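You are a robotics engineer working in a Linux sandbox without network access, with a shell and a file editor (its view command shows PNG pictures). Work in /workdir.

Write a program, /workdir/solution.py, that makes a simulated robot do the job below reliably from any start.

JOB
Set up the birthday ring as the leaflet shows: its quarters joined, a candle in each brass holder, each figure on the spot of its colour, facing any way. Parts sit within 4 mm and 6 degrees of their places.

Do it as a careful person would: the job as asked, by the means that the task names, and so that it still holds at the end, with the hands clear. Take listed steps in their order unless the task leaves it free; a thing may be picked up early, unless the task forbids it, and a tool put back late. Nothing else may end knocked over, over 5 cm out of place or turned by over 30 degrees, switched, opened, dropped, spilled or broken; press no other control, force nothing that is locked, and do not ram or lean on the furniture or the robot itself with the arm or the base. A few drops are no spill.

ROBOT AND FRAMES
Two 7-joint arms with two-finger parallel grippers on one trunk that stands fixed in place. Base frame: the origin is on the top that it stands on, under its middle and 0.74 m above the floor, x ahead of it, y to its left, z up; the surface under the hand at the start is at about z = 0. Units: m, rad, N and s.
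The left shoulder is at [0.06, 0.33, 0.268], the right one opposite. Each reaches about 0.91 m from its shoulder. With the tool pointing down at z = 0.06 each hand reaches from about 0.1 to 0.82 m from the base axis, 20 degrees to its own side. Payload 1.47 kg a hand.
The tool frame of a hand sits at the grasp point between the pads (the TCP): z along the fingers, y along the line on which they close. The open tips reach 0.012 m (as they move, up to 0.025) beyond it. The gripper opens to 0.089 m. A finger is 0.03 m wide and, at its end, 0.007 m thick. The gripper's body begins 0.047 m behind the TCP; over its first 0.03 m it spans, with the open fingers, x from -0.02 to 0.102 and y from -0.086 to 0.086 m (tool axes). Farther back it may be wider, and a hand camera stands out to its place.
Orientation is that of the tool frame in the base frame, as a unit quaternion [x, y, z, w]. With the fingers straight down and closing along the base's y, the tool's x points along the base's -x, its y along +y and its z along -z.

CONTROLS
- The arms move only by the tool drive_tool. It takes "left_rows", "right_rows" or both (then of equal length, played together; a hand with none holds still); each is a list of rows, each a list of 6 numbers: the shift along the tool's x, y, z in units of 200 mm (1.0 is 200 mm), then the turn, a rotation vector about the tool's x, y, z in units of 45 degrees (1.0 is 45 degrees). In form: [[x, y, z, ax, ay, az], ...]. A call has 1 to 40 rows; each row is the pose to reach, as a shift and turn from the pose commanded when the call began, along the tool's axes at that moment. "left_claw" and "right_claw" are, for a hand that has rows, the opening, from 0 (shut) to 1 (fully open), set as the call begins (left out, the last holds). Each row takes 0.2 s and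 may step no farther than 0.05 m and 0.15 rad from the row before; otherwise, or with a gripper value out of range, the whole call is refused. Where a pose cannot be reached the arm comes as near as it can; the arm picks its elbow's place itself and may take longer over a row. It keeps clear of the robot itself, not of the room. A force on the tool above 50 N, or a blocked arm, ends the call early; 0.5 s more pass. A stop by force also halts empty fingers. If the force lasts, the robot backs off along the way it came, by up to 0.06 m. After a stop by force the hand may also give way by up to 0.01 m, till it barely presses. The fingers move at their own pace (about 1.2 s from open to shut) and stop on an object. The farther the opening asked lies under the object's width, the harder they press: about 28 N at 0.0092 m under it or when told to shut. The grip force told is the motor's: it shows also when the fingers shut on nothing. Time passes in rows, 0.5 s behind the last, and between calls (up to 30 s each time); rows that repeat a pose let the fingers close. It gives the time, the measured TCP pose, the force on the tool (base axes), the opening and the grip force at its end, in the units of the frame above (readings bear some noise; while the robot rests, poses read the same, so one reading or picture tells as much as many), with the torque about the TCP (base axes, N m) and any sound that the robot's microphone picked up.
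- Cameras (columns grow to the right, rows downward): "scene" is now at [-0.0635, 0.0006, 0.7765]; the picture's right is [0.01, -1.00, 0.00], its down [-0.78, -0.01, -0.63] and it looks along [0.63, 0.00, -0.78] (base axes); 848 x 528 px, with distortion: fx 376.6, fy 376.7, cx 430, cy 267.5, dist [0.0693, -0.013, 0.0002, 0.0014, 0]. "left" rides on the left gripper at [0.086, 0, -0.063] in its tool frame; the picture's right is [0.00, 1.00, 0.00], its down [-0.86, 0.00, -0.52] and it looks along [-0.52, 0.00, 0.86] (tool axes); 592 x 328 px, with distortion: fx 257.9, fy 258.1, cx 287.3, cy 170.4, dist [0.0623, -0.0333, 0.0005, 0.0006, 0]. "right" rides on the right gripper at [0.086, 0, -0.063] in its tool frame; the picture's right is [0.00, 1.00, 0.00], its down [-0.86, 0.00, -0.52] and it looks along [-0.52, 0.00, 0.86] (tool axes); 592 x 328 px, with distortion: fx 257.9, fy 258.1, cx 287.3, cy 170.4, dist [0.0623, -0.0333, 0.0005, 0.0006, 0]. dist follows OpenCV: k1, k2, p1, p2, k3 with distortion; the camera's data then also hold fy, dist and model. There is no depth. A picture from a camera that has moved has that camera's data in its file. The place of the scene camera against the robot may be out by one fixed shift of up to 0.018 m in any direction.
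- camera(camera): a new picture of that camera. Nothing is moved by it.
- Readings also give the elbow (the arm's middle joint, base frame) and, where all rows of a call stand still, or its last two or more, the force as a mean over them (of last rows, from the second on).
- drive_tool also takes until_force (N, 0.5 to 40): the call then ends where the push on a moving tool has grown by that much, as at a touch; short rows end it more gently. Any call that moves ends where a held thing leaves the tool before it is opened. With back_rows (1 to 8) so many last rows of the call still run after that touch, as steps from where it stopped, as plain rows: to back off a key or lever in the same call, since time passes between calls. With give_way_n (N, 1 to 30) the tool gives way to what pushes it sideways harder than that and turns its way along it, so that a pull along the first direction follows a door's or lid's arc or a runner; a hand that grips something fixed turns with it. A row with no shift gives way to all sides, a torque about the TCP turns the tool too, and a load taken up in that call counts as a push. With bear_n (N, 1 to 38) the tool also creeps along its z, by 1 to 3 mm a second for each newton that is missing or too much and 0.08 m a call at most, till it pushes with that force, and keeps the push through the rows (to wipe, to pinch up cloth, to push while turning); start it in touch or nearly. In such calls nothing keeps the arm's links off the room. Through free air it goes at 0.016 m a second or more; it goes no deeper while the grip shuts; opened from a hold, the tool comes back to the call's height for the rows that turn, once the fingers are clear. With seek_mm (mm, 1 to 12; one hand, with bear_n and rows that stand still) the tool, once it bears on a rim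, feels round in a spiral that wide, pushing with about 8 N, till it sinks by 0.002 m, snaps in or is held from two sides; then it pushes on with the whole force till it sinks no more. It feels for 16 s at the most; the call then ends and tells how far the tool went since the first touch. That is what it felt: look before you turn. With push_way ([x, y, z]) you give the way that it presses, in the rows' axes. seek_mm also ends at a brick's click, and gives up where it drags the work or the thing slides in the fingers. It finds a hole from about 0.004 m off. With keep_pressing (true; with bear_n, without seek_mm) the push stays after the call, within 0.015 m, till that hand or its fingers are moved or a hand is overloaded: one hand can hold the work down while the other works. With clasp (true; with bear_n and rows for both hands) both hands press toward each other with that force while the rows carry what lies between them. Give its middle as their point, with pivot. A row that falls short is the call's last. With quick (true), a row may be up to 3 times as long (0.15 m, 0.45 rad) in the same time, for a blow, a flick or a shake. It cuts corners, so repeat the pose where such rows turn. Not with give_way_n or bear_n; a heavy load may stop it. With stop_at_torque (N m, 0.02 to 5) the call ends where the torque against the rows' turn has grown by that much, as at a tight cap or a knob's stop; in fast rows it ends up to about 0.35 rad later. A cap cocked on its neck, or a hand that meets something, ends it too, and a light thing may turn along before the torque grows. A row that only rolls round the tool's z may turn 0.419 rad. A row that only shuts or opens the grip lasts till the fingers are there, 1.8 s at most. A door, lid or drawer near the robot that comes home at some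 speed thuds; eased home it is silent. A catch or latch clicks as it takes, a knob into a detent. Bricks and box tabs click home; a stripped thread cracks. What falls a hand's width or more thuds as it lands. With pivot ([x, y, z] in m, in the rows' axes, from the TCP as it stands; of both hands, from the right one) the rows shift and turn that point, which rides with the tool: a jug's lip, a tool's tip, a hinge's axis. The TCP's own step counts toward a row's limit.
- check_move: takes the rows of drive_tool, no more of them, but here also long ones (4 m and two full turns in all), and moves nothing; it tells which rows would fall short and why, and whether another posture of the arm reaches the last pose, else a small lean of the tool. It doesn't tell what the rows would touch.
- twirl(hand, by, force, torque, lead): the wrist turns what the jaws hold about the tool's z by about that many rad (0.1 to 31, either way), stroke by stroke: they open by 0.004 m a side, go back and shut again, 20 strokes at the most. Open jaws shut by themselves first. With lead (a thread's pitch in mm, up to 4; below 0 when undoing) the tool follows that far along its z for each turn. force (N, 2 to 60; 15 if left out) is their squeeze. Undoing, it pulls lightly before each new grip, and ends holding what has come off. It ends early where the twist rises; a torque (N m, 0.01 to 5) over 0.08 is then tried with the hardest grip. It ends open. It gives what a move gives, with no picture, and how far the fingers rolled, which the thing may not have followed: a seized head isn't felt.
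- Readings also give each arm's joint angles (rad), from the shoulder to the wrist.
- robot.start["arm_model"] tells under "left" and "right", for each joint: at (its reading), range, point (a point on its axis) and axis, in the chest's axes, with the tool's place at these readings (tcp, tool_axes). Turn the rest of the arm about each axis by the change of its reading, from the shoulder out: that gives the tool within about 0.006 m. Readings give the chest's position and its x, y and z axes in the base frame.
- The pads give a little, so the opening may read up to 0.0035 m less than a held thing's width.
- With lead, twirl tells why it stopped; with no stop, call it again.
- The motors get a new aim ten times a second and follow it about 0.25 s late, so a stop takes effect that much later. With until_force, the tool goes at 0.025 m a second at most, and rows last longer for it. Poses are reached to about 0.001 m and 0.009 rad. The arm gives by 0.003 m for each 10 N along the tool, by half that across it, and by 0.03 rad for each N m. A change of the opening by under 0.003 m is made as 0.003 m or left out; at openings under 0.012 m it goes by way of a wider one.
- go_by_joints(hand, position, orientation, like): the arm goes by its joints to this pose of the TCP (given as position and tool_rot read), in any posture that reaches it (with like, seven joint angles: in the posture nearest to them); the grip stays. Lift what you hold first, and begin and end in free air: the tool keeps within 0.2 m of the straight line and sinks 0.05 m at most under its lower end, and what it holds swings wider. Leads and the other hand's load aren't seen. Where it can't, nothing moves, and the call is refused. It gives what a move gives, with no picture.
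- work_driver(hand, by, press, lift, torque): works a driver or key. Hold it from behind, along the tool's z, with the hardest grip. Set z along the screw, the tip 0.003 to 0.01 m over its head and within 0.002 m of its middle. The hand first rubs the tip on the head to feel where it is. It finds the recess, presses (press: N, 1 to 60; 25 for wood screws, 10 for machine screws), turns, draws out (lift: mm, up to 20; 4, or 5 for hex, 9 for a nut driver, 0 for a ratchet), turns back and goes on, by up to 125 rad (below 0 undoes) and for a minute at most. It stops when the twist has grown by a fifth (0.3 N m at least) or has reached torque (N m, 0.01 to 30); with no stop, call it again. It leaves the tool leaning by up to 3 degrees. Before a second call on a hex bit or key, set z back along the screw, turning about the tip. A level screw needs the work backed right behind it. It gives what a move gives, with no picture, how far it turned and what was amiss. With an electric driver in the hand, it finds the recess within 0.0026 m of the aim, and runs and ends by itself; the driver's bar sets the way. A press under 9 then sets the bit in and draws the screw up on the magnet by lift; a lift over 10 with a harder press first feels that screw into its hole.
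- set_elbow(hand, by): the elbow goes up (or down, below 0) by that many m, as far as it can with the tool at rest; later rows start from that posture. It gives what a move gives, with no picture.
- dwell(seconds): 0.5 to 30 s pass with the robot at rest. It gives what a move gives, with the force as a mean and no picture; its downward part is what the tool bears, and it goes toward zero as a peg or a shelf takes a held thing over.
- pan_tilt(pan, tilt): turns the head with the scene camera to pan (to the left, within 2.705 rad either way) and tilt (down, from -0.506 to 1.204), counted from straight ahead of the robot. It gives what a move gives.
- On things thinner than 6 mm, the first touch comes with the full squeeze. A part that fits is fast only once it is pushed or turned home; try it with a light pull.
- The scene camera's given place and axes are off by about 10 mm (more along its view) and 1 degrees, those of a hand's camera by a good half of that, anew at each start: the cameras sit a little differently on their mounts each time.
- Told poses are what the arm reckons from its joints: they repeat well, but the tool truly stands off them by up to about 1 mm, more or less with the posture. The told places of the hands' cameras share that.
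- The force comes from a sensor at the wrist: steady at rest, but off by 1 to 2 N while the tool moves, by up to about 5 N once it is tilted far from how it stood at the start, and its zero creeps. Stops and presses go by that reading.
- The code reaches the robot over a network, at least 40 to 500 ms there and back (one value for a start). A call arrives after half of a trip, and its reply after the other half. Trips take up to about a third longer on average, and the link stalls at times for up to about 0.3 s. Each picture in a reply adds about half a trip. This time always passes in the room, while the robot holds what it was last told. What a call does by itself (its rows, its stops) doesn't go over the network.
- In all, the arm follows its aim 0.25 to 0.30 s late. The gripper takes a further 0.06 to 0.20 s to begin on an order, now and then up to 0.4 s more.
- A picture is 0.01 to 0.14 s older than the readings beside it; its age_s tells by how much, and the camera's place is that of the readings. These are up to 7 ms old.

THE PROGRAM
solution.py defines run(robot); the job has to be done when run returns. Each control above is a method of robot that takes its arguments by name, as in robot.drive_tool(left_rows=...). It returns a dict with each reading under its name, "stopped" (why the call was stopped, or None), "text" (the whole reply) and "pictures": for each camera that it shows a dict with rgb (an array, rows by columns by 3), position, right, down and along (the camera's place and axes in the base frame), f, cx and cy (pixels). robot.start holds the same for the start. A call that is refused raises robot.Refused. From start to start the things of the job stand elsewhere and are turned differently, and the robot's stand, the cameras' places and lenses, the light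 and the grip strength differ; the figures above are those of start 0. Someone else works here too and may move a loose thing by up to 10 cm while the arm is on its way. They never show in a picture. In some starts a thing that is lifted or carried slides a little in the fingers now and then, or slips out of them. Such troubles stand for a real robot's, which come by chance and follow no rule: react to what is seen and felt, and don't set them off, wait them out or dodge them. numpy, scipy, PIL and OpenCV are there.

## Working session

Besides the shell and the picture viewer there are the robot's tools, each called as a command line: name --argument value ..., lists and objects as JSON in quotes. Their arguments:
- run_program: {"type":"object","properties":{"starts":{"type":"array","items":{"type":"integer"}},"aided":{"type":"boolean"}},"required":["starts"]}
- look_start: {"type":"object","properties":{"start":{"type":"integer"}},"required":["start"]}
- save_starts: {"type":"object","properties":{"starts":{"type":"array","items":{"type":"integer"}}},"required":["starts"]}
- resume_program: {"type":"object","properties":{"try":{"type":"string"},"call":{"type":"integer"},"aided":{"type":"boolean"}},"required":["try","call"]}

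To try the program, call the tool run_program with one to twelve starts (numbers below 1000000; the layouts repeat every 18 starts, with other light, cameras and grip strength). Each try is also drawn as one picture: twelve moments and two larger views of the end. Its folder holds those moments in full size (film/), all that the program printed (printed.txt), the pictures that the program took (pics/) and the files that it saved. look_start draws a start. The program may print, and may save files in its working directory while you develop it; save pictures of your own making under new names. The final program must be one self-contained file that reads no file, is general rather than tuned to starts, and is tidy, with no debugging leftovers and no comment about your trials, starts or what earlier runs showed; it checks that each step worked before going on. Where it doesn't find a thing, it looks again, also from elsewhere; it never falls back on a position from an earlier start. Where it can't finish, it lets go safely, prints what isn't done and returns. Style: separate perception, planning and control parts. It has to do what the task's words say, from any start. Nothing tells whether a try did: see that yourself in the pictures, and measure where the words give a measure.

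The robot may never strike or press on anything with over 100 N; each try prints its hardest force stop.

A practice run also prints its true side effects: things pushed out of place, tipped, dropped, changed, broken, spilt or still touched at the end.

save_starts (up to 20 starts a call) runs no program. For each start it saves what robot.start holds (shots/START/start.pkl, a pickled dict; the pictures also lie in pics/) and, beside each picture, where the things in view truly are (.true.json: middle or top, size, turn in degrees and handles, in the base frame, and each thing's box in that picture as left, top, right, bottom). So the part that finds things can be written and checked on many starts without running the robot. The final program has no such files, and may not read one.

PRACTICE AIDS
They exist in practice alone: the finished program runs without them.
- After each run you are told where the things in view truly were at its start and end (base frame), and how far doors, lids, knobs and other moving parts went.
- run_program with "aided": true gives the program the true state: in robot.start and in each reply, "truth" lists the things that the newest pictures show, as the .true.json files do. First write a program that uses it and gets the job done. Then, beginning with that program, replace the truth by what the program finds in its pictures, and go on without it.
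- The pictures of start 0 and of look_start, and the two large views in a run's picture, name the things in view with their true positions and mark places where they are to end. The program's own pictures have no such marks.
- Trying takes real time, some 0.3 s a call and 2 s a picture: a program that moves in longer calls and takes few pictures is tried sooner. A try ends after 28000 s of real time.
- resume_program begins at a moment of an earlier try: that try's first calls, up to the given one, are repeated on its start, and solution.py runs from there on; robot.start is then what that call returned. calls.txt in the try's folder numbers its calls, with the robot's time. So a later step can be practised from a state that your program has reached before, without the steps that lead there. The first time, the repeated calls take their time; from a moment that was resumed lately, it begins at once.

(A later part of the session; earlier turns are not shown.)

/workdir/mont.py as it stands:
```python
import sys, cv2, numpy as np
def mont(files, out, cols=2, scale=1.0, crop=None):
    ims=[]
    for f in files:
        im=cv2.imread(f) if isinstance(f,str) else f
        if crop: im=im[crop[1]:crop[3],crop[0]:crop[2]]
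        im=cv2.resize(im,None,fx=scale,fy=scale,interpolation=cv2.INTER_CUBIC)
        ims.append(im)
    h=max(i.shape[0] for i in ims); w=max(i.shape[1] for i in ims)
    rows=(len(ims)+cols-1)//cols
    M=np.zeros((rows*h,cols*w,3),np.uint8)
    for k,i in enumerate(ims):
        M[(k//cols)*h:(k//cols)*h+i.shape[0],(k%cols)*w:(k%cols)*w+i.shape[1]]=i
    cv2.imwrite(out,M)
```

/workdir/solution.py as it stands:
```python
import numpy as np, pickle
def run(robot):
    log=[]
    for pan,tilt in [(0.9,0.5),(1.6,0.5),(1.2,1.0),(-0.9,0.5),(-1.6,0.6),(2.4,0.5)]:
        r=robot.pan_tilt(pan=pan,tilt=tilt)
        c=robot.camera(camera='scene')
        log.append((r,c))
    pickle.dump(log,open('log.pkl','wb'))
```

View /workdir/v/a.png

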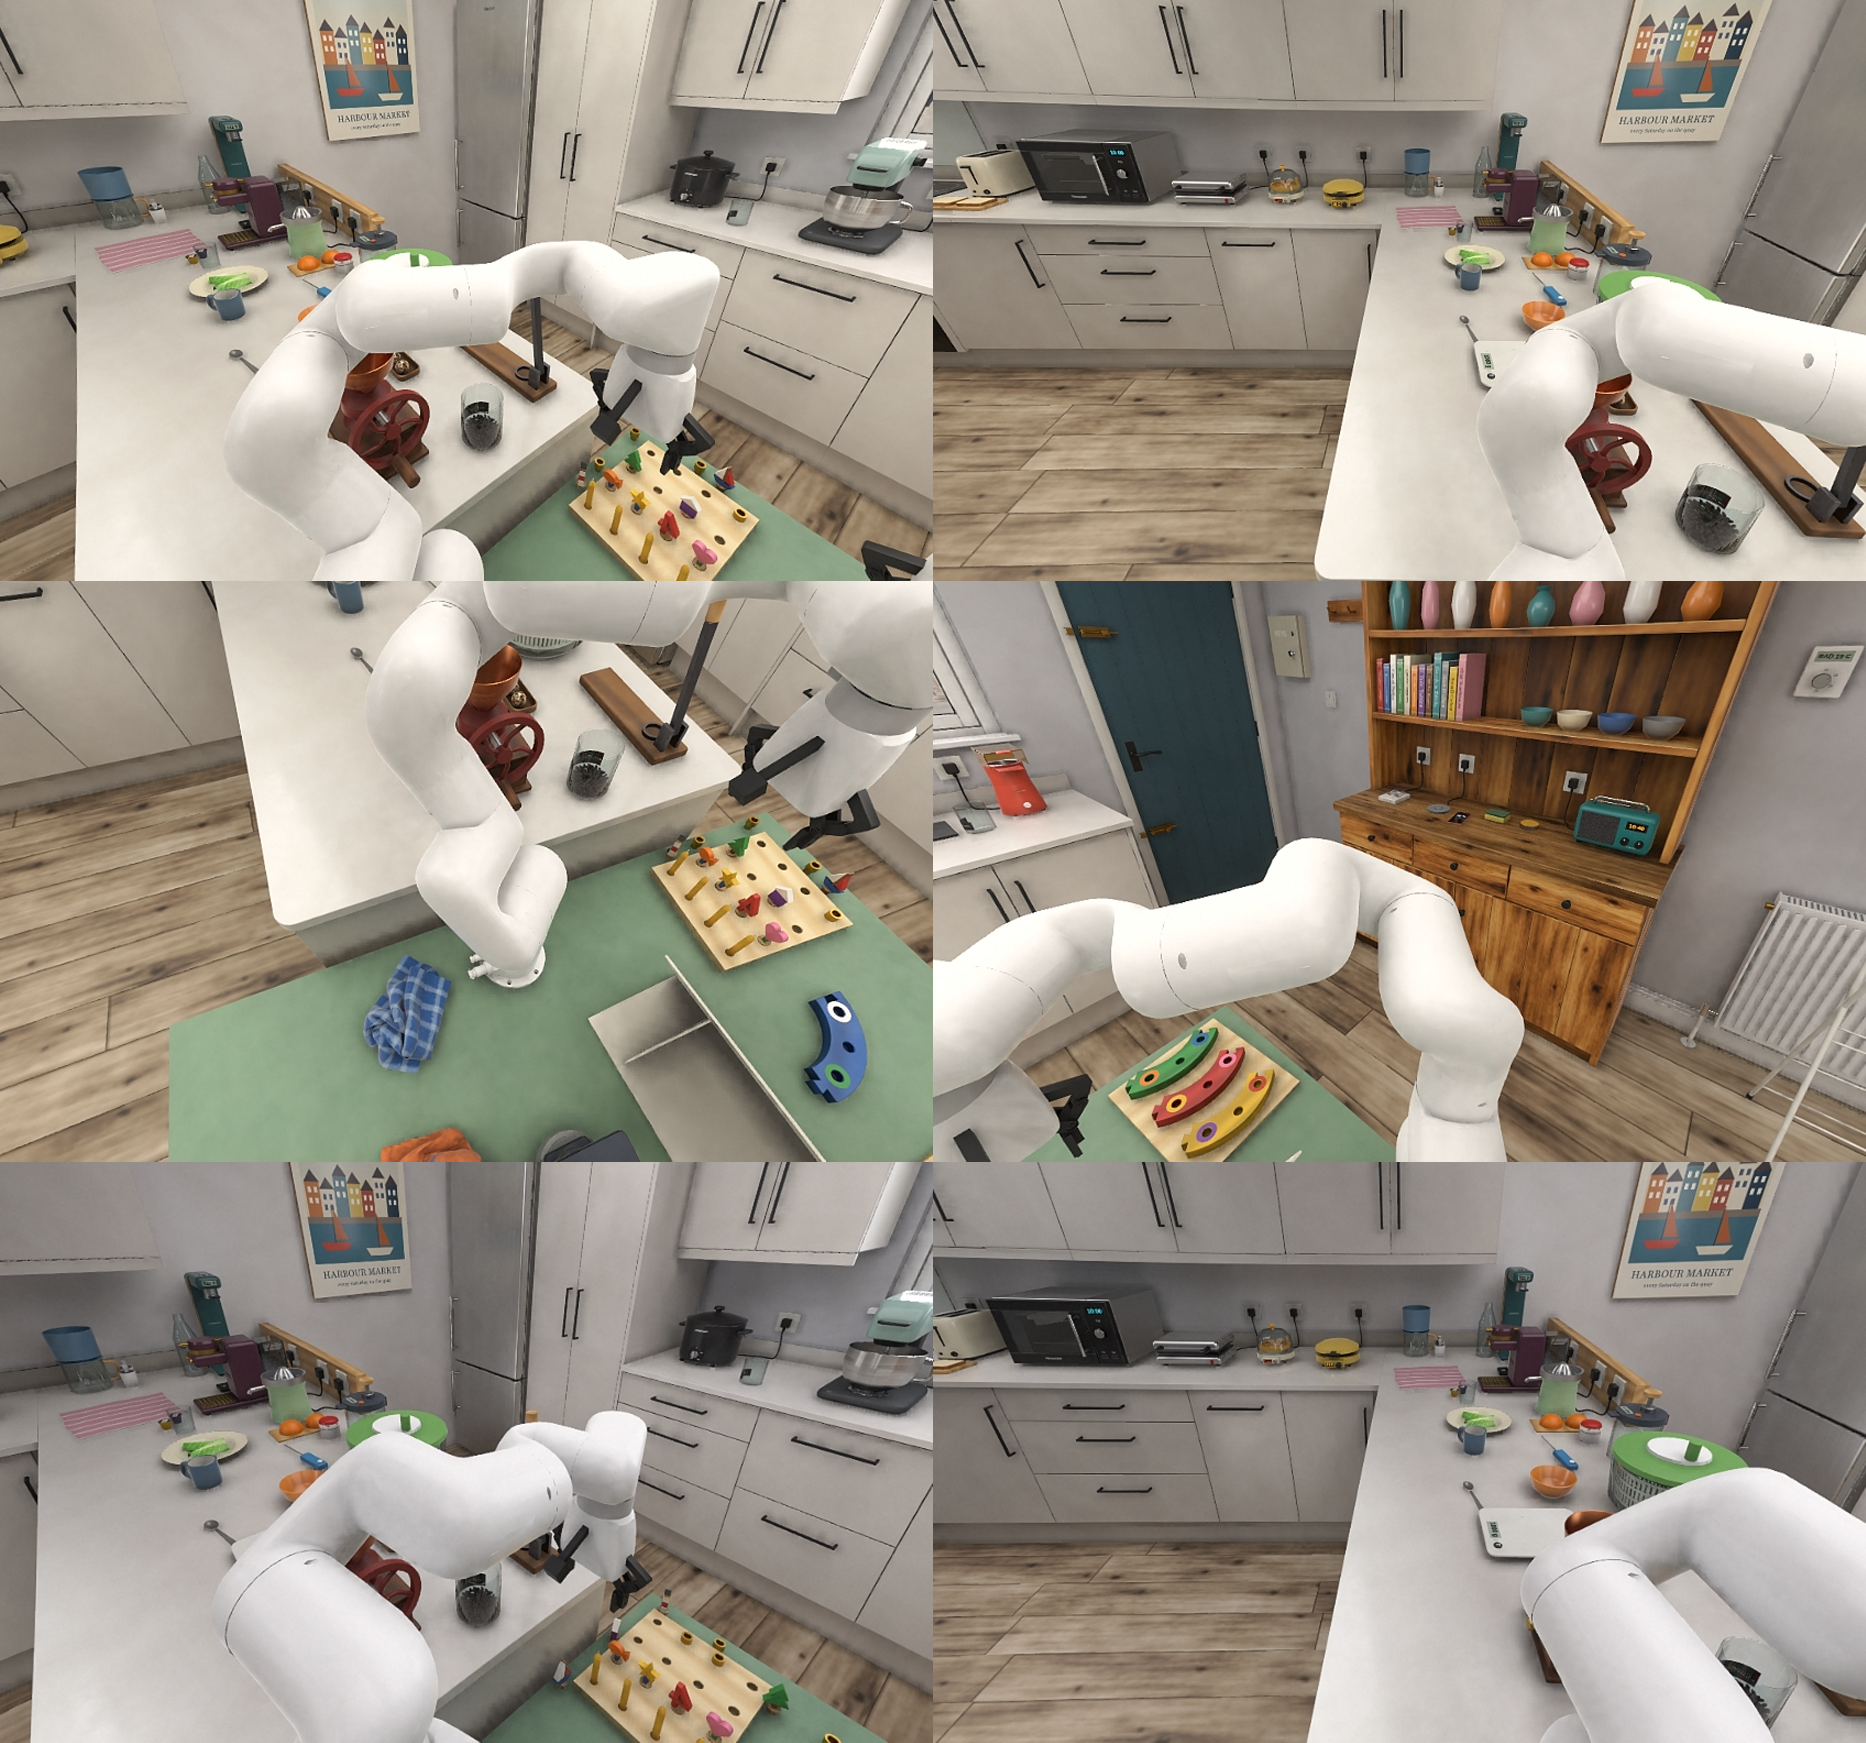

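```bash
cd /workdir; cat > util.py <<'E'
import numpy as np, cv2, json, pickle
from scipy.spatial.transform import Rotation as Rot
np.set_printoptions(precision=4,suppress=True,linewidth=200)
class Cam:
    def __init__(s,d):
        s.p=np.array(d['position'],float); s.R=np.array([d['right'],d['down'],d['along']],float).T
        u,_,vt=np.linalg.svd(s.R); s.R=u@vt
        s.K=np.array([[d['f'],0,d['cx']],[0,d.get('fy',d['f']),d['cy']],[0,0,1]],float); s.D=np.array(d['dist'],float)
        s.rgb=d.get('rgb')
    def rays(s,uv):
        n=cv2.undistortPoints(np.array(uv,float).reshape(-1,1,2),s.K,s.D).reshape(-1,2)
        return np.c_[n,np.ones(len(n))]@s.R.T
    def onz(s,uv,z):
        d=s.rays(uv); return s.p+d*((z-s.p[2])/d[:,2:3])
    def proj(s,P):
        X=(np.array(P,float).reshape(-1,3)-s.p)@s.R
        return cv2.projectPoints(X,np.zeros(3),np.zeros(3),s.K,s.D)[0].reshape(-1,2)
def load(png):
    d=json.load(open(png.replace('.png','.json'))); d['rgb']=cv2.imread(png)[:,:,::-1].copy(); return Cam(d)
def ortho(c,z,x0,x1,y0,y1,res):
    xs=np.arange(x1,x0,-res); ys=np.arange(y1,y0,-res)
    X,Y=np.meshgrid(xs,ys,indexing='ij')
    uv=c.proj(np.c_[X.ravel(),Y.ravel(),np.full(X.size,z)]).reshape(X.shape+(2,)).astype(np.float32)
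    return cv2.remap(c.rgb,uv[...,0],uv[...,1],cv2.INTER_CUBIC)
def tri(obs):
    A=np.zeros((3,3));b=np.zeros(3)
    for c,uv in obs:
        d=c.rays([uv])[0]; d/=np.linalg.norm(d); M=np.eye(3)-np.outer(d,d); A+=M; b+=M@c.p
    return np.linalg.solve(A,b)
E
python3 - <<'E'
from util import *
for s in range(18):
    d=pickle.load(open(f'shots/{s}/start.pkl','rb'))
    print(s,d['left_joint angles'],d['left_elbow'],d['right_joint angles'],d['right_elbow'],d['left_tool_rot'],d['right_tool_rot'])
d=pickle.load(open(f'shots/0/start.pkl','rb'))
for h in ('left','right'):
    m=d['arm_model'][h]
    def fk(q):
        R=np.eye(3);t=np.zeros(3);P=[];A=[]
        for i in range(7):
            p=np.array(m['point'][i]);a=np.array(m['axis'][i]);a=a/np.linalg.norm(a)
            P.append(R@p+t);A.append(R@a)
            Ri=Rot.from_rotvec(a*(q[i]-m['at'][i])).as_matrix()
            t=t+R@(p-Ri@p);R=R@Ri
        return np.array(P),np.array(A),R@m['tcp']+t,R@np.array(m['tool_axes']).T
    for x in fk(np.zeros(7)): print(x)
# counter
for s in (0,13,3):
    c=load(f'shots/{s}/pics/000_scene.png'); print(s,c.p)
E
python3 -c "
from mont import *
mont(['shots/0/pics/000_scene.png','runs/004_start0/pics/006_scene.png','shots/0/pics/000_left.png','runs/004_start13/pics/006_scene.png'],'v/a.png',2,1.0)"
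```

```text
0 [0.843, -0.66, -0.471, 2.217, -0.284, 1.531, -2.67] [-0.0169, 0.4521, 0.528] [0.665, -0.117, 0.065, 1.922, 0.009, 1.337, -2.414] [0.0719, -0.3159, 0.5652] [0.0, 1.0, 0.001, 0.001] [0.0, 1.0, 0.0, 0.0]
1 [-0.419, -0.271, 0.215, 2.089, 0.059, 1.316, 2.915] [0.0379, 0.3078, 0.5641] [1.592, -0.218, -0.782, 1.881, -0.155, 1.419, -2.297] [0.098, -0.356, 0.5622] [0.0, 1.0, 0.0, 0.0] [-0.001, 1.0, 0.0, 0.0]
2 [1.23, -0.81, -0.667, 2.162, -0.466, 1.658, -2.452] [0.029, 0.5139, 0.4999] [0.506, 0.112, 0.162, 1.794, -0.019, 1.237, -2.468] [0.129, -0.282, 0.5538] [0.0, 1.0, 0.0, 0.0] [0.0, 1.0, 0.0, 0.0]
3 [1.068, -0.824, -0.778, 2.105, -0.545, 1.674, -2.726] [0.0009, 0.5138, 0.4941] [0.496, 0.019, 0.096, 1.95, -0.002, 1.173, -2.55] [0.109, -0.2979, 0.56] [-0.001, 1.0, 0.0, 0.001] [-0.001, 1.0, 0.0, 0.0]
4 [-0.911, -0.229, 0.747, 2.091, 0.166, 1.223, 2.908] [0.071, 0.2851, 0.562] [0.653, -0.195, 0.03, 1.969, 0.007, 1.368, -2.464] [0.055, -0.3321, 0.5663] [0.0, 1.0, 0.0, 0.001] [-0.002, 1.0, 0.0, 0.0]
5 [-0.384, -0.131, 0.112, 1.918, 0.016, 1.354, 2.866] [0.0739, 0.33, 0.5649] [-0.112, 0.321, 0.684, 1.588, -0.209, 1.306, -2.541] [0.194, -0.312, 0.5331] [0.0, 1.0, 0.0, 0.0] [-0.001, 1.0, 0.0, 0.0]
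6 [-0.382, -0.162, 0.126, 1.977, 0.021, 1.326, 2.88] [0.066, 0.3249, 0.5663] [0.546, 0.168, 0.162, 1.751, -0.031, 1.225, -2.423] [0.141, -0.2712, 0.5479] [0.0, 1.0, 0.0, 0.0] [0.0, 1.0, 0.0, 0.001]
7 [0.803, -0.696, -0.475, 2.314, -0.298, 1.471, -2.683] [-0.029, 0.456, 0.5231] [0.635, -0.113, 0.094, 1.869, 0.01, 1.386, -2.414] [0.0719, -0.315, 0.5651] [-0.001, 1.0, 0.0, 0.0] [0.0, 1.0, 0.0, 0.0]
8 [-0.372, -0.239, 0.04, 2.138, 0.01, 1.243, 2.806] [0.044, 0.3209, 0.565] [0.648, -0.145, 0.065, 1.901, 0.007, 1.386, -2.433] [0.0661, -0.3218, 0.5659] [0.0, 1.0, 0.0, 0.0] [-0.001, 1.0, -0.001, 0.0]
9 [-0.586, -0.117, 0.305, 2.093, 0.038, 1.162, 2.841] [0.082, 0.3249, 0.5649] [0.48, 0.093, 0.182, 1.623, -0.016, 1.428, -2.478] [0.125, -0.2849, 0.5551] [0.0, 1.0, 0.0, 0.0] [0.001, 1.0, 0.001, 0.0]
10 [-0.681, -0.613, 0.361, 2.218, 0.206, 1.506, 2.752] [-0.0282, 0.235, 0.5361] [0.618, -0.183, 0.066, 2.053, 0.012, 1.272, -2.463] [0.056, -0.328, 0.5659] [-0.002, 1.0, -0.001, 0.0] [-0.001, 1.0, 0.0, 0.0]
11 [0.99, -0.86, -0.553, 2.239, -0.408, 1.674, -2.578] [-0.023, 0.507, 0.4932] [0.555, 0.178, 0.169, 1.562, -0.03, 1.405, -2.414] [0.142, -0.268, 0.547] [-0.001, 1.0, -0.002, -0.001] [0.0, 1.0, 0.0, 0.0]
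12 [-0.585, -0.227, 0.236, 2.056, 0.054, 1.309, 2.773] [0.053, 0.311, 0.5649] [0.721, 0.319, 0.094, 1.515, -0.031, 1.307, -2.321] [0.1631, -0.2328, 0.5302] [0.0, 1.0, 0.0, 0.0] [0.0, 1.0, 0.0, 0.0]
13 [-0.363, -0.468, 0.171, 2.295, 0.079, 1.311, 2.911] [-0.0169, 0.2908, 0.553] [0.113, 0.122, 0.391, 1.836, -0.051, 1.192, -2.621] [0.1408, -0.301, 0.5529] [-0.001, 1.0, 0.0, 0.0] [0.0, 1.0, 0.0, 0.0]
14 [-0.658, -0.291, 0.391, 2.211, 0.117, 1.204, 2.819] [0.0429, 0.291, 0.563] [0.508, 0.145, 0.194, 1.662, -0.028, 1.339, -2.435] [0.1369, -0.276, 0.5511] [-0.001, 1.0, 0.0, -0.001] [0.001, 1.0, 0.0, 0.0]
15 [-0.803, -0.545, 0.632, 2.293, 0.323, 1.316, 2.815] [0.0021, 0.225, 0.5411] [0.452, -0.038, 0.098, 1.998, 0.003, 1.182, -2.592] [0.0951, -0.3068, 0.5631] [-0.001, 1.0, -0.001, 0.0] [0.0, 1.0, 0.0, 0.0]
16 [0.967, -0.791, -0.545, 2.227, -0.379, 1.625, -2.599] [-0.0177, 0.4911, 0.506] [0.504, 0.159, 0.209, 1.536, -0.033, 1.45, -2.426] [0.1401, -0.2739, 0.549] [-0.001, 1.0, 0.0, 0.0] [0.0, 1.0, 0.0, 0.0]
17 [-0.66, -0.466, 0.386, 2.234, 0.173, 1.349, 2.789] [0.002, 0.26, 0.552] [0.122, 0.3, 0.532, 1.567, -0.155, 1.316, -2.47] [0.186, -0.288, 0.5338] [0.001, 1.0, 0.0, -0.001] [0.0, 1.0, 0.0, 0.0]
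[[ 0.06    0.33    0.    ]
 [ 0.06    0.33    0.    ]
 [ 0.0601  0.33    0.293 ]
 [ 0.1125  0.33    0.293 ]
 [ 0.035   0.3301  0.6354]
 [ 0.035   0.3301  0.6354]
 [-0.0409  0.33    0.7324]]
[[ 0.      0.     -1.    ]
 [ 0.      1.      0.    ]
 [-0.      0.     -1.    ]
 [ 0.      1.      0.    ]
 [-0.     -0.     -1.    ]
 [-0.0001  1.      0.0001]
 [-0.0001  0.0001 -1.    ]]
[-0.0409  0.33    0.8822]
[[-1.      0.      0.0001]
 [-0.     -1.     -0.0001]
 [ 0.0001 -0.0001  1.    ]]
[[ 0.06   -0.33    0.    ]
 [ 0.06   -0.33    0.    ]
 [ 0.06   -0.33    0.293 ]
 [ 0.1125 -0.33    0.293 ]
 [ 0.035  -0.33    0.6354]
 [ 0.035  -0.33    0.6354]
 [-0.041  -0.33    0.7324]]
[[ 0.      0.      1.    ]
 [ 0.      1.      0.    ]
 [ 0.0001  0.      1.    ]
 [ 0.0001  1.      0.    ]
 [ 0.0001  0.      1.    ]
 [ 0.0001  1.     -0.    ]
 [-0.      0.0001  1.    ]]
[-0.0411 -0.33    0.8822]
[[-1.     -0.0001 -0.    ]
 [ 0.0001 -1.      0.0001]
 [-0.      0.0001  1.    ]]
0 [-0.0635  0.0006  0.7765]
13 [-0.0649  0.0135  0.7761]
3 [-0.0639 -0.004   0.7762]
```

View /workdir/v/a.png

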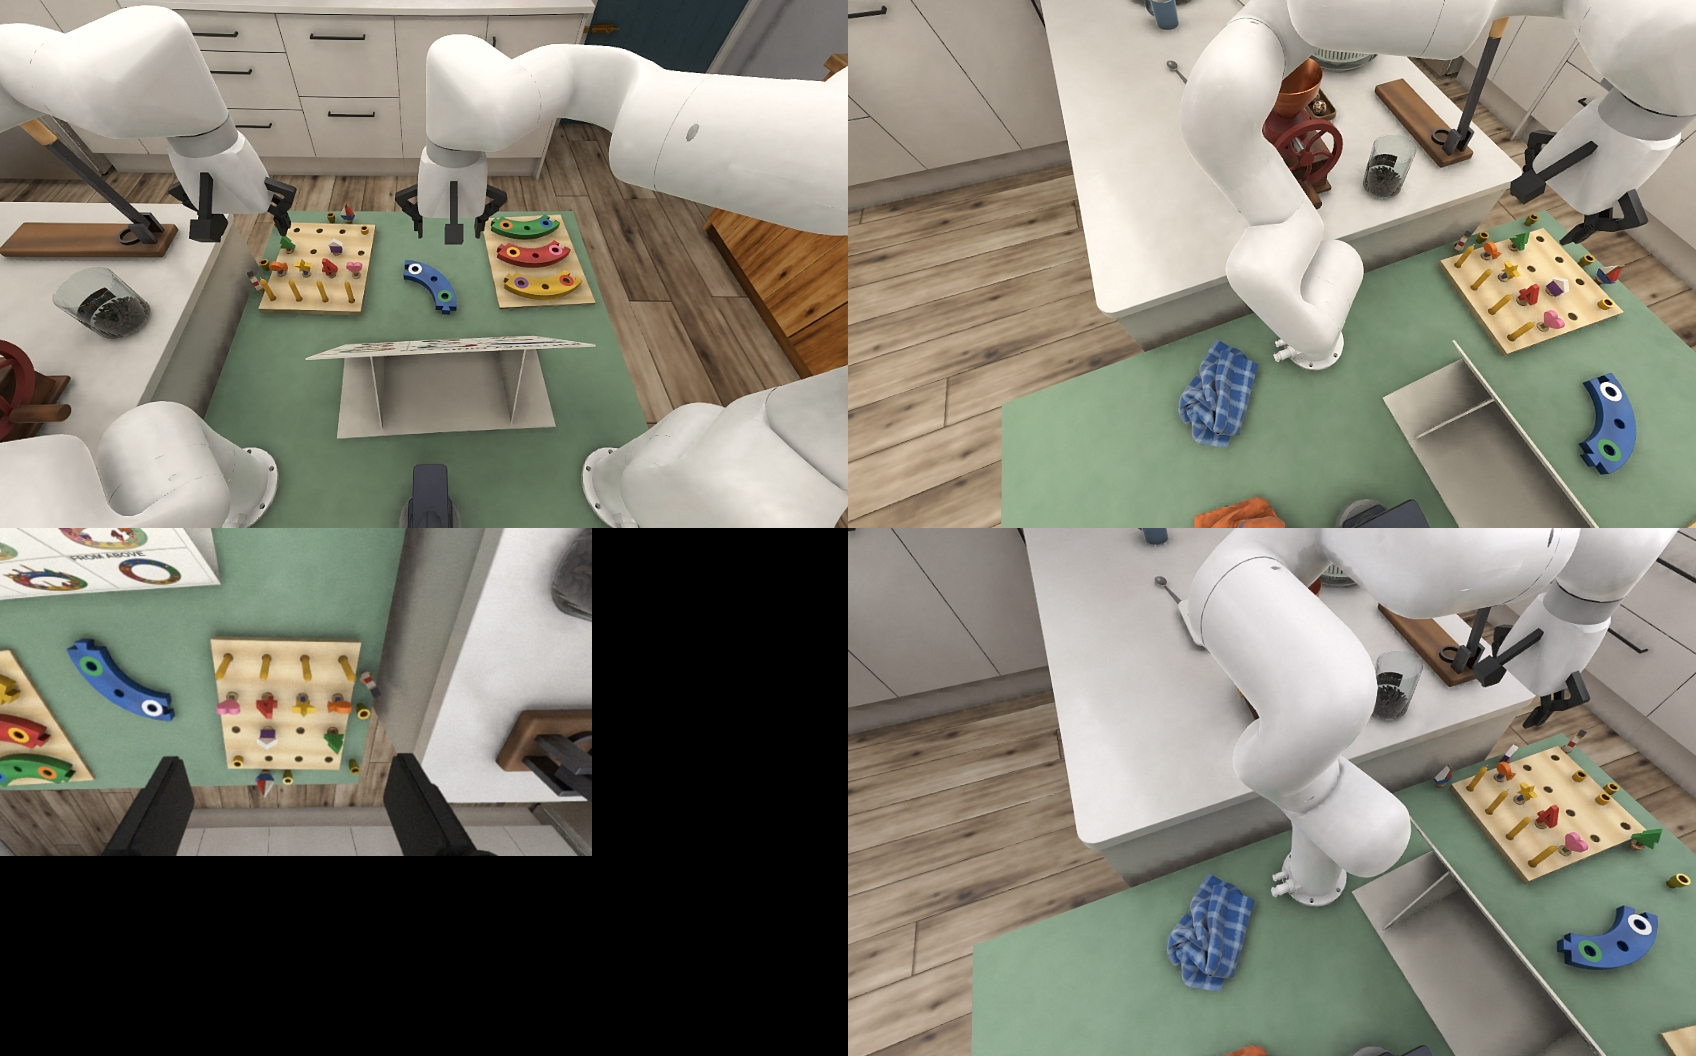

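```bash
cd /workdir; python3 - <<'E'
from util import *
s=load('shots/0/pics/000_scene.png'); l=load('shots/0/pics/000_left.png'); s2=load('runs/004_start0/pics/006_scene.png')
print('counter corner',tri([(s,(224,207)),(l,(421,274)),(s2,(1521-848,178))]))
for z in (0.16,0.18):
    print(z,s.onz([(224,207),(136,400)],z), l.onz([(421,274),(503,0)],z), s2.onz([(1521-848,178),(1105-848,313)],z))
print('table corners',s.onz([(575,211),(648,425),(283,211),(207,415)],0), l.onz([(359,255),(406,0)],0))
print('jar',tri([(s,(122,315)),(s2,(1383-848,182))]), s2.onz([(1383-848,188)],0.17))
print('press hinge',tri([(s,(150,228)),(l,(530,222))]))
print('grinder handle',s.onz([(68,412)],0.25),s.onz([(68,412)],0.3))
print('leaflet top',s.onz([(305,358),(596,345)],0.25),s.onz([(305,358),(596,345)],0.28))
r=load('runs/003_start0/pics/004_right.png'); 
print('leaflet top L',tri([(s,(305,358)),(r,((1750-947)/1.6,20/1.6))]))
r=load('shots/0/pics/000_right.png'); print('leaflet foot',r.onz([(123,49),(470,28)],0))
for i in range(18):
    c=load(f'shots/{i}/pics/000_left.png')
E
cat > dev.py <<'E'
import numpy as np, pickle
from scipy.spatial.transform import Rotation as Rot
def pose(r,h):
    return np.array(r[h+'_position']), Rot.from_quat(r[h+'_tool_rot']).as_matrix()
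def down(yaw, pitch=0, roll=0):
    return (Rot.from_euler('z',yaw,degrees=True)*Rot.from_quat([0,1,0,0])*Rot.from_euler('y',pitch,degrees=True)*Rot.from_euler('x',roll,degrees=True)).as_matrix()
class Dev:
    def __init__(s,robot):
        s.robot=robot; s.st={h:pose(robot.start,h) for h in ('left','right')}; s.log=[]; s.r=robot.start
    def move(s,h,p,R,claw=None,pic=False,**kw):
        p0,R0=s.st[h]; p=np.array(p,float)
        d=R0.T@(p-p0); w=Rot.from_matrix(R0.T@R).as_rotvec()
        n=int(max(1,np.ceil(max(np.linalg.norm(d)/0.03,np.linalg.norm(w)/0.12))))
        kw[h+'_rows']=[list(d*k/n/0.2)+list(w*k/n/(np.pi/4)) for k in range(1,n+1)]
        if claw is not None: kw[h+'_claw']=claw
        r=s.r=s.robot.drive_tool(**kw)
        s.st[h]=pose(r,h) if r['stopped'] else (p,R)
        print(h,np.round(p,3),r[h+'_position'],r[h+'_joint angles'],r[h+'_elbow'],r[h+'_finger_gap'],r[h+'_ft_force'],r['stopped'])
        if pic: s.pic(h)
        return r
    def pic(s,h):
        c=s.robot.camera(camera=h); s.log.append((h,s.r,c['pictures'][h]))
    def save(s): pickle.dump(s.log,open('log.pkl','wb'))
E
cat dev.py > solution.py; cat >> solution.py <<'E'
def run(robot):
    D=Dev(robot); m=D.move
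    m('right',[0.40,-0.25,0.3],down(-30))
    sg=1 if robot.start['left_joint angles'][6]<0 else -1
    m('left',[0.42,0.25,0.32],down(sg*80))
    m('left',[0.45,0.28,0.28],down(sg*180),pic=True)
    m('left',[0.55,0.28,0.20],down(180),pic=True)
    m('left',[0.65,0.28,0.14],down(180),pic=True)
    m('left',[0.70,0.30,0.12],down(180),pic=True)
    m('left',[0.70,0.23,0.085],down(180),pic=True)
    m('left',[0.66,0.23,0.14],down(180),pic=True)
    m('left',[0.52,0.22,0.12],down(180),pic=True)
    m('left',[0.52,0.33,0.12],down(180),pic=True)
    m('left',[0.52,0.33,0.13],down(90),pic=True)
    m('left',[0.52,0.24,0.13],down(90),pic=True)
    m('left',[0.42,0.28,0.13],down(90),pic=True)
    m('left',[0.42,0.28,0.13],down(180),pic=True)
    m('left',[0.55,0.24,0.13],down(270),pic=True)
    m('left',[0.50,0.0,0.13],down(180),pic=True)
    m('left',[0.55,-0.1,0.13],down(180),pic=True)
    m('left',[0.38,0.0,0.13],down(180),pic=True)
    m('left',[0.45,0.25,0.25],down(180),pic=True)
    D.save()
E
```

```text
counter corner [0.5489 0.4437 0.2038]
0.16 [[0.6097 0.491  0.16  ]
 [0.1577 0.4696 0.16  ]] [[0.6035 0.471  0.16  ]
 [0.2768 0.4483 0.16  ]] [[ 0.5896  0.4668  0.16  ]
 [-0.3046  0.4652  0.16  ]]
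0.18 [[0.5879 0.4751 0.18  ]
 [0.1505 0.4544 0.18  ]] [[0.5772 0.4554 0.18  ]
 [0.2773 0.4346 0.18  ]] [[ 0.5659  0.4541  0.18  ]
 [-0.2988  0.4526  0.18  ]]
table corners [[ 0.7759 -0.4228  0.    ]
 [ 0.1716 -0.4187  0.    ]
 [ 0.7704  0.4429 -0.    ]
 [ 0.1837  0.4417  0.    ]] [[ 0.7511  0.4424 -0.    ]
 [ 0.272   0.4339 -0.    ]]
jar [0.314  0.5716 0.158 ] [[0.2946 0.5445 0.17  ]]
press hinge [0.604  0.6999 0.0721]
grinder handle [[0.1112 0.4794 0.25  ]] [[0.0947 0.4339 0.3   ]]
leaflet top [[ 0.1844  0.1886  0.25  ]
 [ 0.2095 -0.2491  0.25  ]] [[ 0.1702  0.1779  0.28  ]
 [ 0.194  -0.2349  0.28  ]]
leaflet top L [0.1773 0.1845 0.2682]
leaflet foot [[ 0.3458 -0.2462  0.    ]
 [ 0.3228  0.1973  0.    ]]
```

run_program --starts '[0]'

```text
start 0: the program ran to its end; ended at 56 s after 36 calls; force stops 0; side effects: none; picture: runs/005_start0/film.png
truly, at the start (base frame, m): blue ring quarter middle [0.49, -0.002, 0.01], turned -138.0 degrees; green ring quarter middle [0.677, -0.265, 0.019], turned 94.0 degrees; yellow ring quarter middle [0.482, -0.277, 0.019], turned 94.0 degrees; red ring quarter middle [0.579, -0.271, 0.019], turned 94.0 degrees; brass candle holder middle [0.657, 0.177, 0.021], turned 88.0 degrees; beeswax candle middle [0.435, 0.185, 0.05], turned 88.0 degrees; brass candle holder middle [0.714, 0.277, 0.015], turned -156.0 degrees; beeswax candle middle [0.437, 0.247, 0.05], turned 88.0 degrees; brass candle holder middle [0.544, 0.416, 0.015], turned 75.0 degrees; beeswax candle middle [0.44, 0.309, 0.05], turned 88.0 degrees; brass candle holder middle [0.686, 0.417, 0.015], turned -70.0 degrees; beeswax candle middle [0.442, 0.371, 0.05], turned 88.0 degrees; wooden number four middle [0.511, 0.244, 0.042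], turned 88.0 degrees; wooden sailing boat middle [0.711, 0.228, 0.036], turned 83.0 degrees; wooden fish middle [0.516, 0.368, 0.032], turned 88.0 degrees; wooden lighthouse middle [0.478, 0.415, 0.038], turned -149.0 degrees
truly, at the end (base frame, m): blue ring quarter middle [0.49, -0.002, 0.01], turned -138.0 degrees; green ring quarter middle [0.677, -0.265, 0.019], turned 94.0 degrees; yellow ring quarter middle [0.482, -0.277, 0.019], turned 94.0 degrees; red ring quarter middle [0.579, -0.271, 0.019], turned 94.0 degrees; brass candle holder middle [0.657, 0.177, 0.021], turned 88.0 degrees; beeswax candle middle [0.435, 0.185, 0.05], turned 88.0 degrees; brass candle holder middle [0.714, 0.277, 0.015], turned -156.0 degrees; beeswax candle middle [0.437, 0.247, 0.05], turned 88.0 degrees; brass candle holder middle [0.544, 0.416, 0.015], turned 75.0 degrees; beeswax candle middle [0.44, 0.309, 0.05], turned 88.0 degrees; brass candle holder middle [0.686, 0.417, 0.015], turned -70.0 degrees; beeswax candle middle [0.442, 0.371, 0.05], turned 88.0 degrees; wooden number four middle [0.511, 0.244, 0.042], turned 88.0 degrees; wooden sailing boat middle [0.711, 0.228, 0.036], turned 83.0 degrees; wooden fish middle [0.516, 0.368, 0.032], turned 88.0 degrees; wooden lighthouse middle [0.478, 0.415, 0.038], turned -149.0 degrees
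0.286, -0.126, 2.183, -0.033, 1.243, 0.154] [0.03, 0.3451, 0.564] 0.0888 [0.1, -0.1, 0.1] None
left [0.55 0.28 0.2 ] [0.5506, 0.2801, 0.2003] [0.246, 0.106, -0.152, 1.997, 0.024, 1.042, 0.086] [0.142, 0.318, 0.554] 0.0888 [0.0, 0.2, 0.4] None
left [0.65 0.28 0.14] [0.65, 0.2796, 0.1399] [0.199, 0.497, -0.14, 1.63, 0.086, 1.023, 0.033] [0.2429, 0.301, 0.5009] 0.0888 [-0.1, -0.1, 0.5] None
left [0.7  0.3  0.12] [0.7, 0.3, 0.1194] [0.145, 0.695, -0.136, 1.375, 0.096, 1.08, -0.005] [0.286, 0.304, 0.4599] 0.0888 [0.0, -0.5, 0.3] None
left [0.7   0.23  0.085] [0.7005, 0.2302, 0.0855] [0.26, 0.763, -0.147, 1.363, 0.113, 1.025, 0.098] [0.2939, 0.2759, 0.444] 0.0888 [0.1, -0.3, 0.7] None
left [0.66 0.23 0.14] [0.6593, 0.2298, 0.1398] [0.291, 0.548, -0.155, 1.553, 0.089, 1.047, 0.113] [0.2509, 0.2812, 0.491] 0.0888 [0.0, 0.0, 0.2] None
left [0.52 0.22 0.12] [0.5199, 0.2197, 0.1197] [0.379, 0.155, -0.145, 2.187, 0.024, 0.799, 0.218] [0.153, 0.301, 0.549] 0.0888 [0.1, 0.0, 0.3] None
left [0.52 0.33 0.12] [0.5202, 0.3297, 0.1202] [0.234, 0.119, -0.236, 2.236, 0.035, 0.789, -0.024] [0.146, 0.3219, 0.553] 0.0888 [0.0, -0.4, 0.3] None
left [0.52 0.33 0.13] [0.5202, 0.3295, 0.1295] [0.131, 0.101, -0.131, 2.224, 0.016, 0.82, -1.583] [0.142, 0.3263, 0.554] 0.0888 [-0.3, -0.3, 0.3] None
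left [0.52 0.24 0.13] [0.5198, 0.2398, 0.1295] [0.236, 0.127, -0.042, 2.189, 0.003, 0.827, -1.377] [0.1468, 0.3112, 0.5521] 0.0888 [0.1, -0.2, 0.2] None
left [0.42 0.28 0.13] [0.4198, 0.2798, 0.1296] [0.204, -0.206, -0.065, 2.567, -0.021, 0.78, -1.414] [0.0519, 0.3351, 0.566] 0.0888 [-0.1, -0.3, 0.4] None
left [0.42 0.28 0.13] [0.42, 0.2799, 0.1299] [0.042, -0.206, 0.096, 2.566, 0.03, 0.782, 0.113] [0.0509, 0.325, 0.5659] 0.0888 [-0.2, -0.4, 0.5] None
left [0.55 0.24 0.13] [0.5498, 0.2396, 0.1296] [0.072, 0.216, 0.115, 2.073, -0.035, 0.857, 1.777] [0.173, 0.3161, 0.5429] 0.0888 [-0.2, -0.3, 0.2] None
left [0.5  0.   0.13] [0.4999, -0.0009, 0.1295] [0.265, 0.405, 0.426, 1.843, -0.202, 0.941, 0.777] [0.208, 0.2669, 0.518] 0.0888 [-0.3, -0.5, 0.4] None
left [ 0.55 -0.1   0.13] [0.5502, -0.1002, 0.1297] [0.469, 0.763, 0.38, 1.274, -0.281, 1.161, 0.866] [0.2629, 0.205, 0.4459] 0.0888 [0.0, -0.5, 0.7] None
left [0.38 0.   0.13] [0.38, 0.0007, 0.13] [0.319, 0.11, 0.487, 2.225, -0.07, 0.822, 0.85] [0.1269, 0.2819, 0.5539] 0.0888 [-0.2, -0.6, 0.3] None
left [0.45 0.25 0.25] [0.4499, 0.2501, 0.2502] [0.056, -0.257, 0.134, 2.241, 0.038, 1.154, 0.169] [0.036, 0.3241, 0.5649] 0.0888 [-0.1, -0.7, 0.6] None
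```

```bash
cd /workdir; d=$(ls -d runs/*/ | tail -1); echo $d; cat $d/printed.txt; python3 -c "
from mont import *
import glob
f=sorted(glob.glob('$d/pics/*left.png'))[1:]
mont(f[2:8],'v/a.png',2,1.6)"
```

```text
runs/005_start0/
right [ 0.4  -0.25  0.3 ] [0.3997, -0.2501, 0.2999] [0.424, -0.452, -0.159, 2.264, -0.068, 1.323, -2.32] [-0.011, -0.3711, 0.554] 0.0888 [0.2, 0.1, -0.1] None
left [0.42 0.25 0.32] [0.4201, 0.2493, 0.3199] [0.571, -0.387, -0.286, 2.143, -0.112, 1.379, -1.419] [0.0141, 0.3771, 0.5579] 0.0888 [0.3, 0.0, -0.1] None
left [0.45 0.28 0.28] [0.45, 0.2802, 0.2794] [0.267, -0.286, -0.126, 2.183, -0.033, 1.243, 0.154] [0.03, 0.3451, 0.564] 0.0888 [0.1, -0.1, 0.1] None
left [0.55 0.28 0.2 ] [0.5506, 0.2801, 0.2003] [0.246, 0.106, -0.152, 1.997, 0.024, 1.042, 0.086] [0.142, 0.318, 0.554] 0.0888 [0.0, 0.2, 0.4] None
left [0.65 0.28 0.14] [0.65, 0.2796, 0.1399] [0.199, 0.497, -0.14, 1.63, 0.086, 1.023, 0.033] [0.2429, 0.301, 0.5009] 0.0888 [-0.1, -0.1, 0.5] None
left [0.7  0.3  0.12] [0.7, 0.3, 0.1194] [0.145, 0.695, -0.136, 1.375, 0.096, 1.08, -0.005] [0.286, 0.304, 0.4599] 0.0888 [0.0, -0.5, 0.3] None
left [0.7   0.23  0.085] [0.7005, 0.2302, 0.0855] [0.26, 0.763, -0.147, 1.363, 0.113, 1.025, 0.098] [0.2939, 0.2759, 0.444] 0.0888 [0.1, -0.3, 0.7] None
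left [0.66 0.23 0.14] [0.6593, 0.2298, 0.1398] [0.291, 0.548, -0.155, 1.553, 0.089, 1.047, 0.113] [0.2509, 0.2812, 0.491] 0.0888 [0.0, 0.0, 0.2] None
left [0.52 0.22 0.12] [0.5199, 0.2197, 0.1197] [0.379, 0.155, -0.145, 2.187, 0.024, 0.799, 0.218] [0.153, 0.301, 0.549] 0.0888 [0.1, 0.0, 0.3] None
left [0.52 0.33 0.12] [0.5202, 0.3297, 0.1202] [0.234, 0.119, -0.236, 2.236, 0.035, 0.789, -0.024] [0.146, 0.3219, 0.553] 0.0888 [0.0, -0.4, 0.3] None
left [0.52 0.33 0.13] [0.5202, 0.3295, 0.1295] [0.131, 0.101, -0.131, 2.224, 0.016, 0.82, -1.583] [0.142, 0.3263, 0.554] 0.0888 [-0.3, -0.3, 0.3] None
left [0.52 0.24 0.13] [0.5198, 0.2398, 0.1295] [0.236, 0.127, -0.042, 2.189, 0.003, 0.827, -1.377] [0.1468, 0.3112, 0.5521] 0.0888 [0.1, -0.2, 0.2] None
left [0.42 0.28 0.13] [0.4198, 0.2798, 0.1296] [0.204, -0.206, -0.065, 2.567, -0.021, 0.78, -1.414] [0.0519, 0.3351, 0.566] 0.0888 [-0.1, -0.3, 0.4] None
left [0.42 0.28 0.13] [0.42, 0.2799, 0.1299] [0.042, -0.206, 0.096, 2.566, 0.03, 0.782, 0.113] [0.0509, 0.325, 0.5659] 0.0888 [-0.2, -0.4, 0.5] None
left [0.55 0.24 0.13] [0.5498, 0.2396, 0.1296] [0.072, 0.216, 0.115, 2.073, -0.035, 0.857, 1.777] [0.173, 0.3161, 0.5429] 0.0888 [-0.2, -0.3, 0.2] None
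left [0.5  0.   0.13] [0.4999, -0.0009, 0.1295] [0.265, 0.405, 0.426, 1.843, -0.202, 0.941, 0.777] [0.208, 0.2669, 0.518] 0.0888 [-0.3, -0.5, 0.4] None
left [ 0.55 -0.1   0.13] [0.5502, -0.1002, 0.1297] [0.469, 0.763, 0.38, 1.274, -0.281, 1.161, 0.866] [0.2629, 0.205, 0.4459] 0.0888 [0.0, -0.5, 0.7] None
left [0.38 0.   0.13] [0.38, 0.0007, 0.13] [0.319, 0.11, 0.487, 2.225, -0.07, 0.822, 0.85] [0.1269, 0.2819, 0.5539] 0.0888 [-0.2, -0.6, 0.3] None
left [0.45 0.25 0.25] [0.4499, 0.2501, 0.2502] [0.056, -0.257, 0.134, 2.241, 0.038, 1.154, 0.169] [0.036, 0.3241, 0.5649] 0.0888 [-0.1, -0.7, 0.6] None
```

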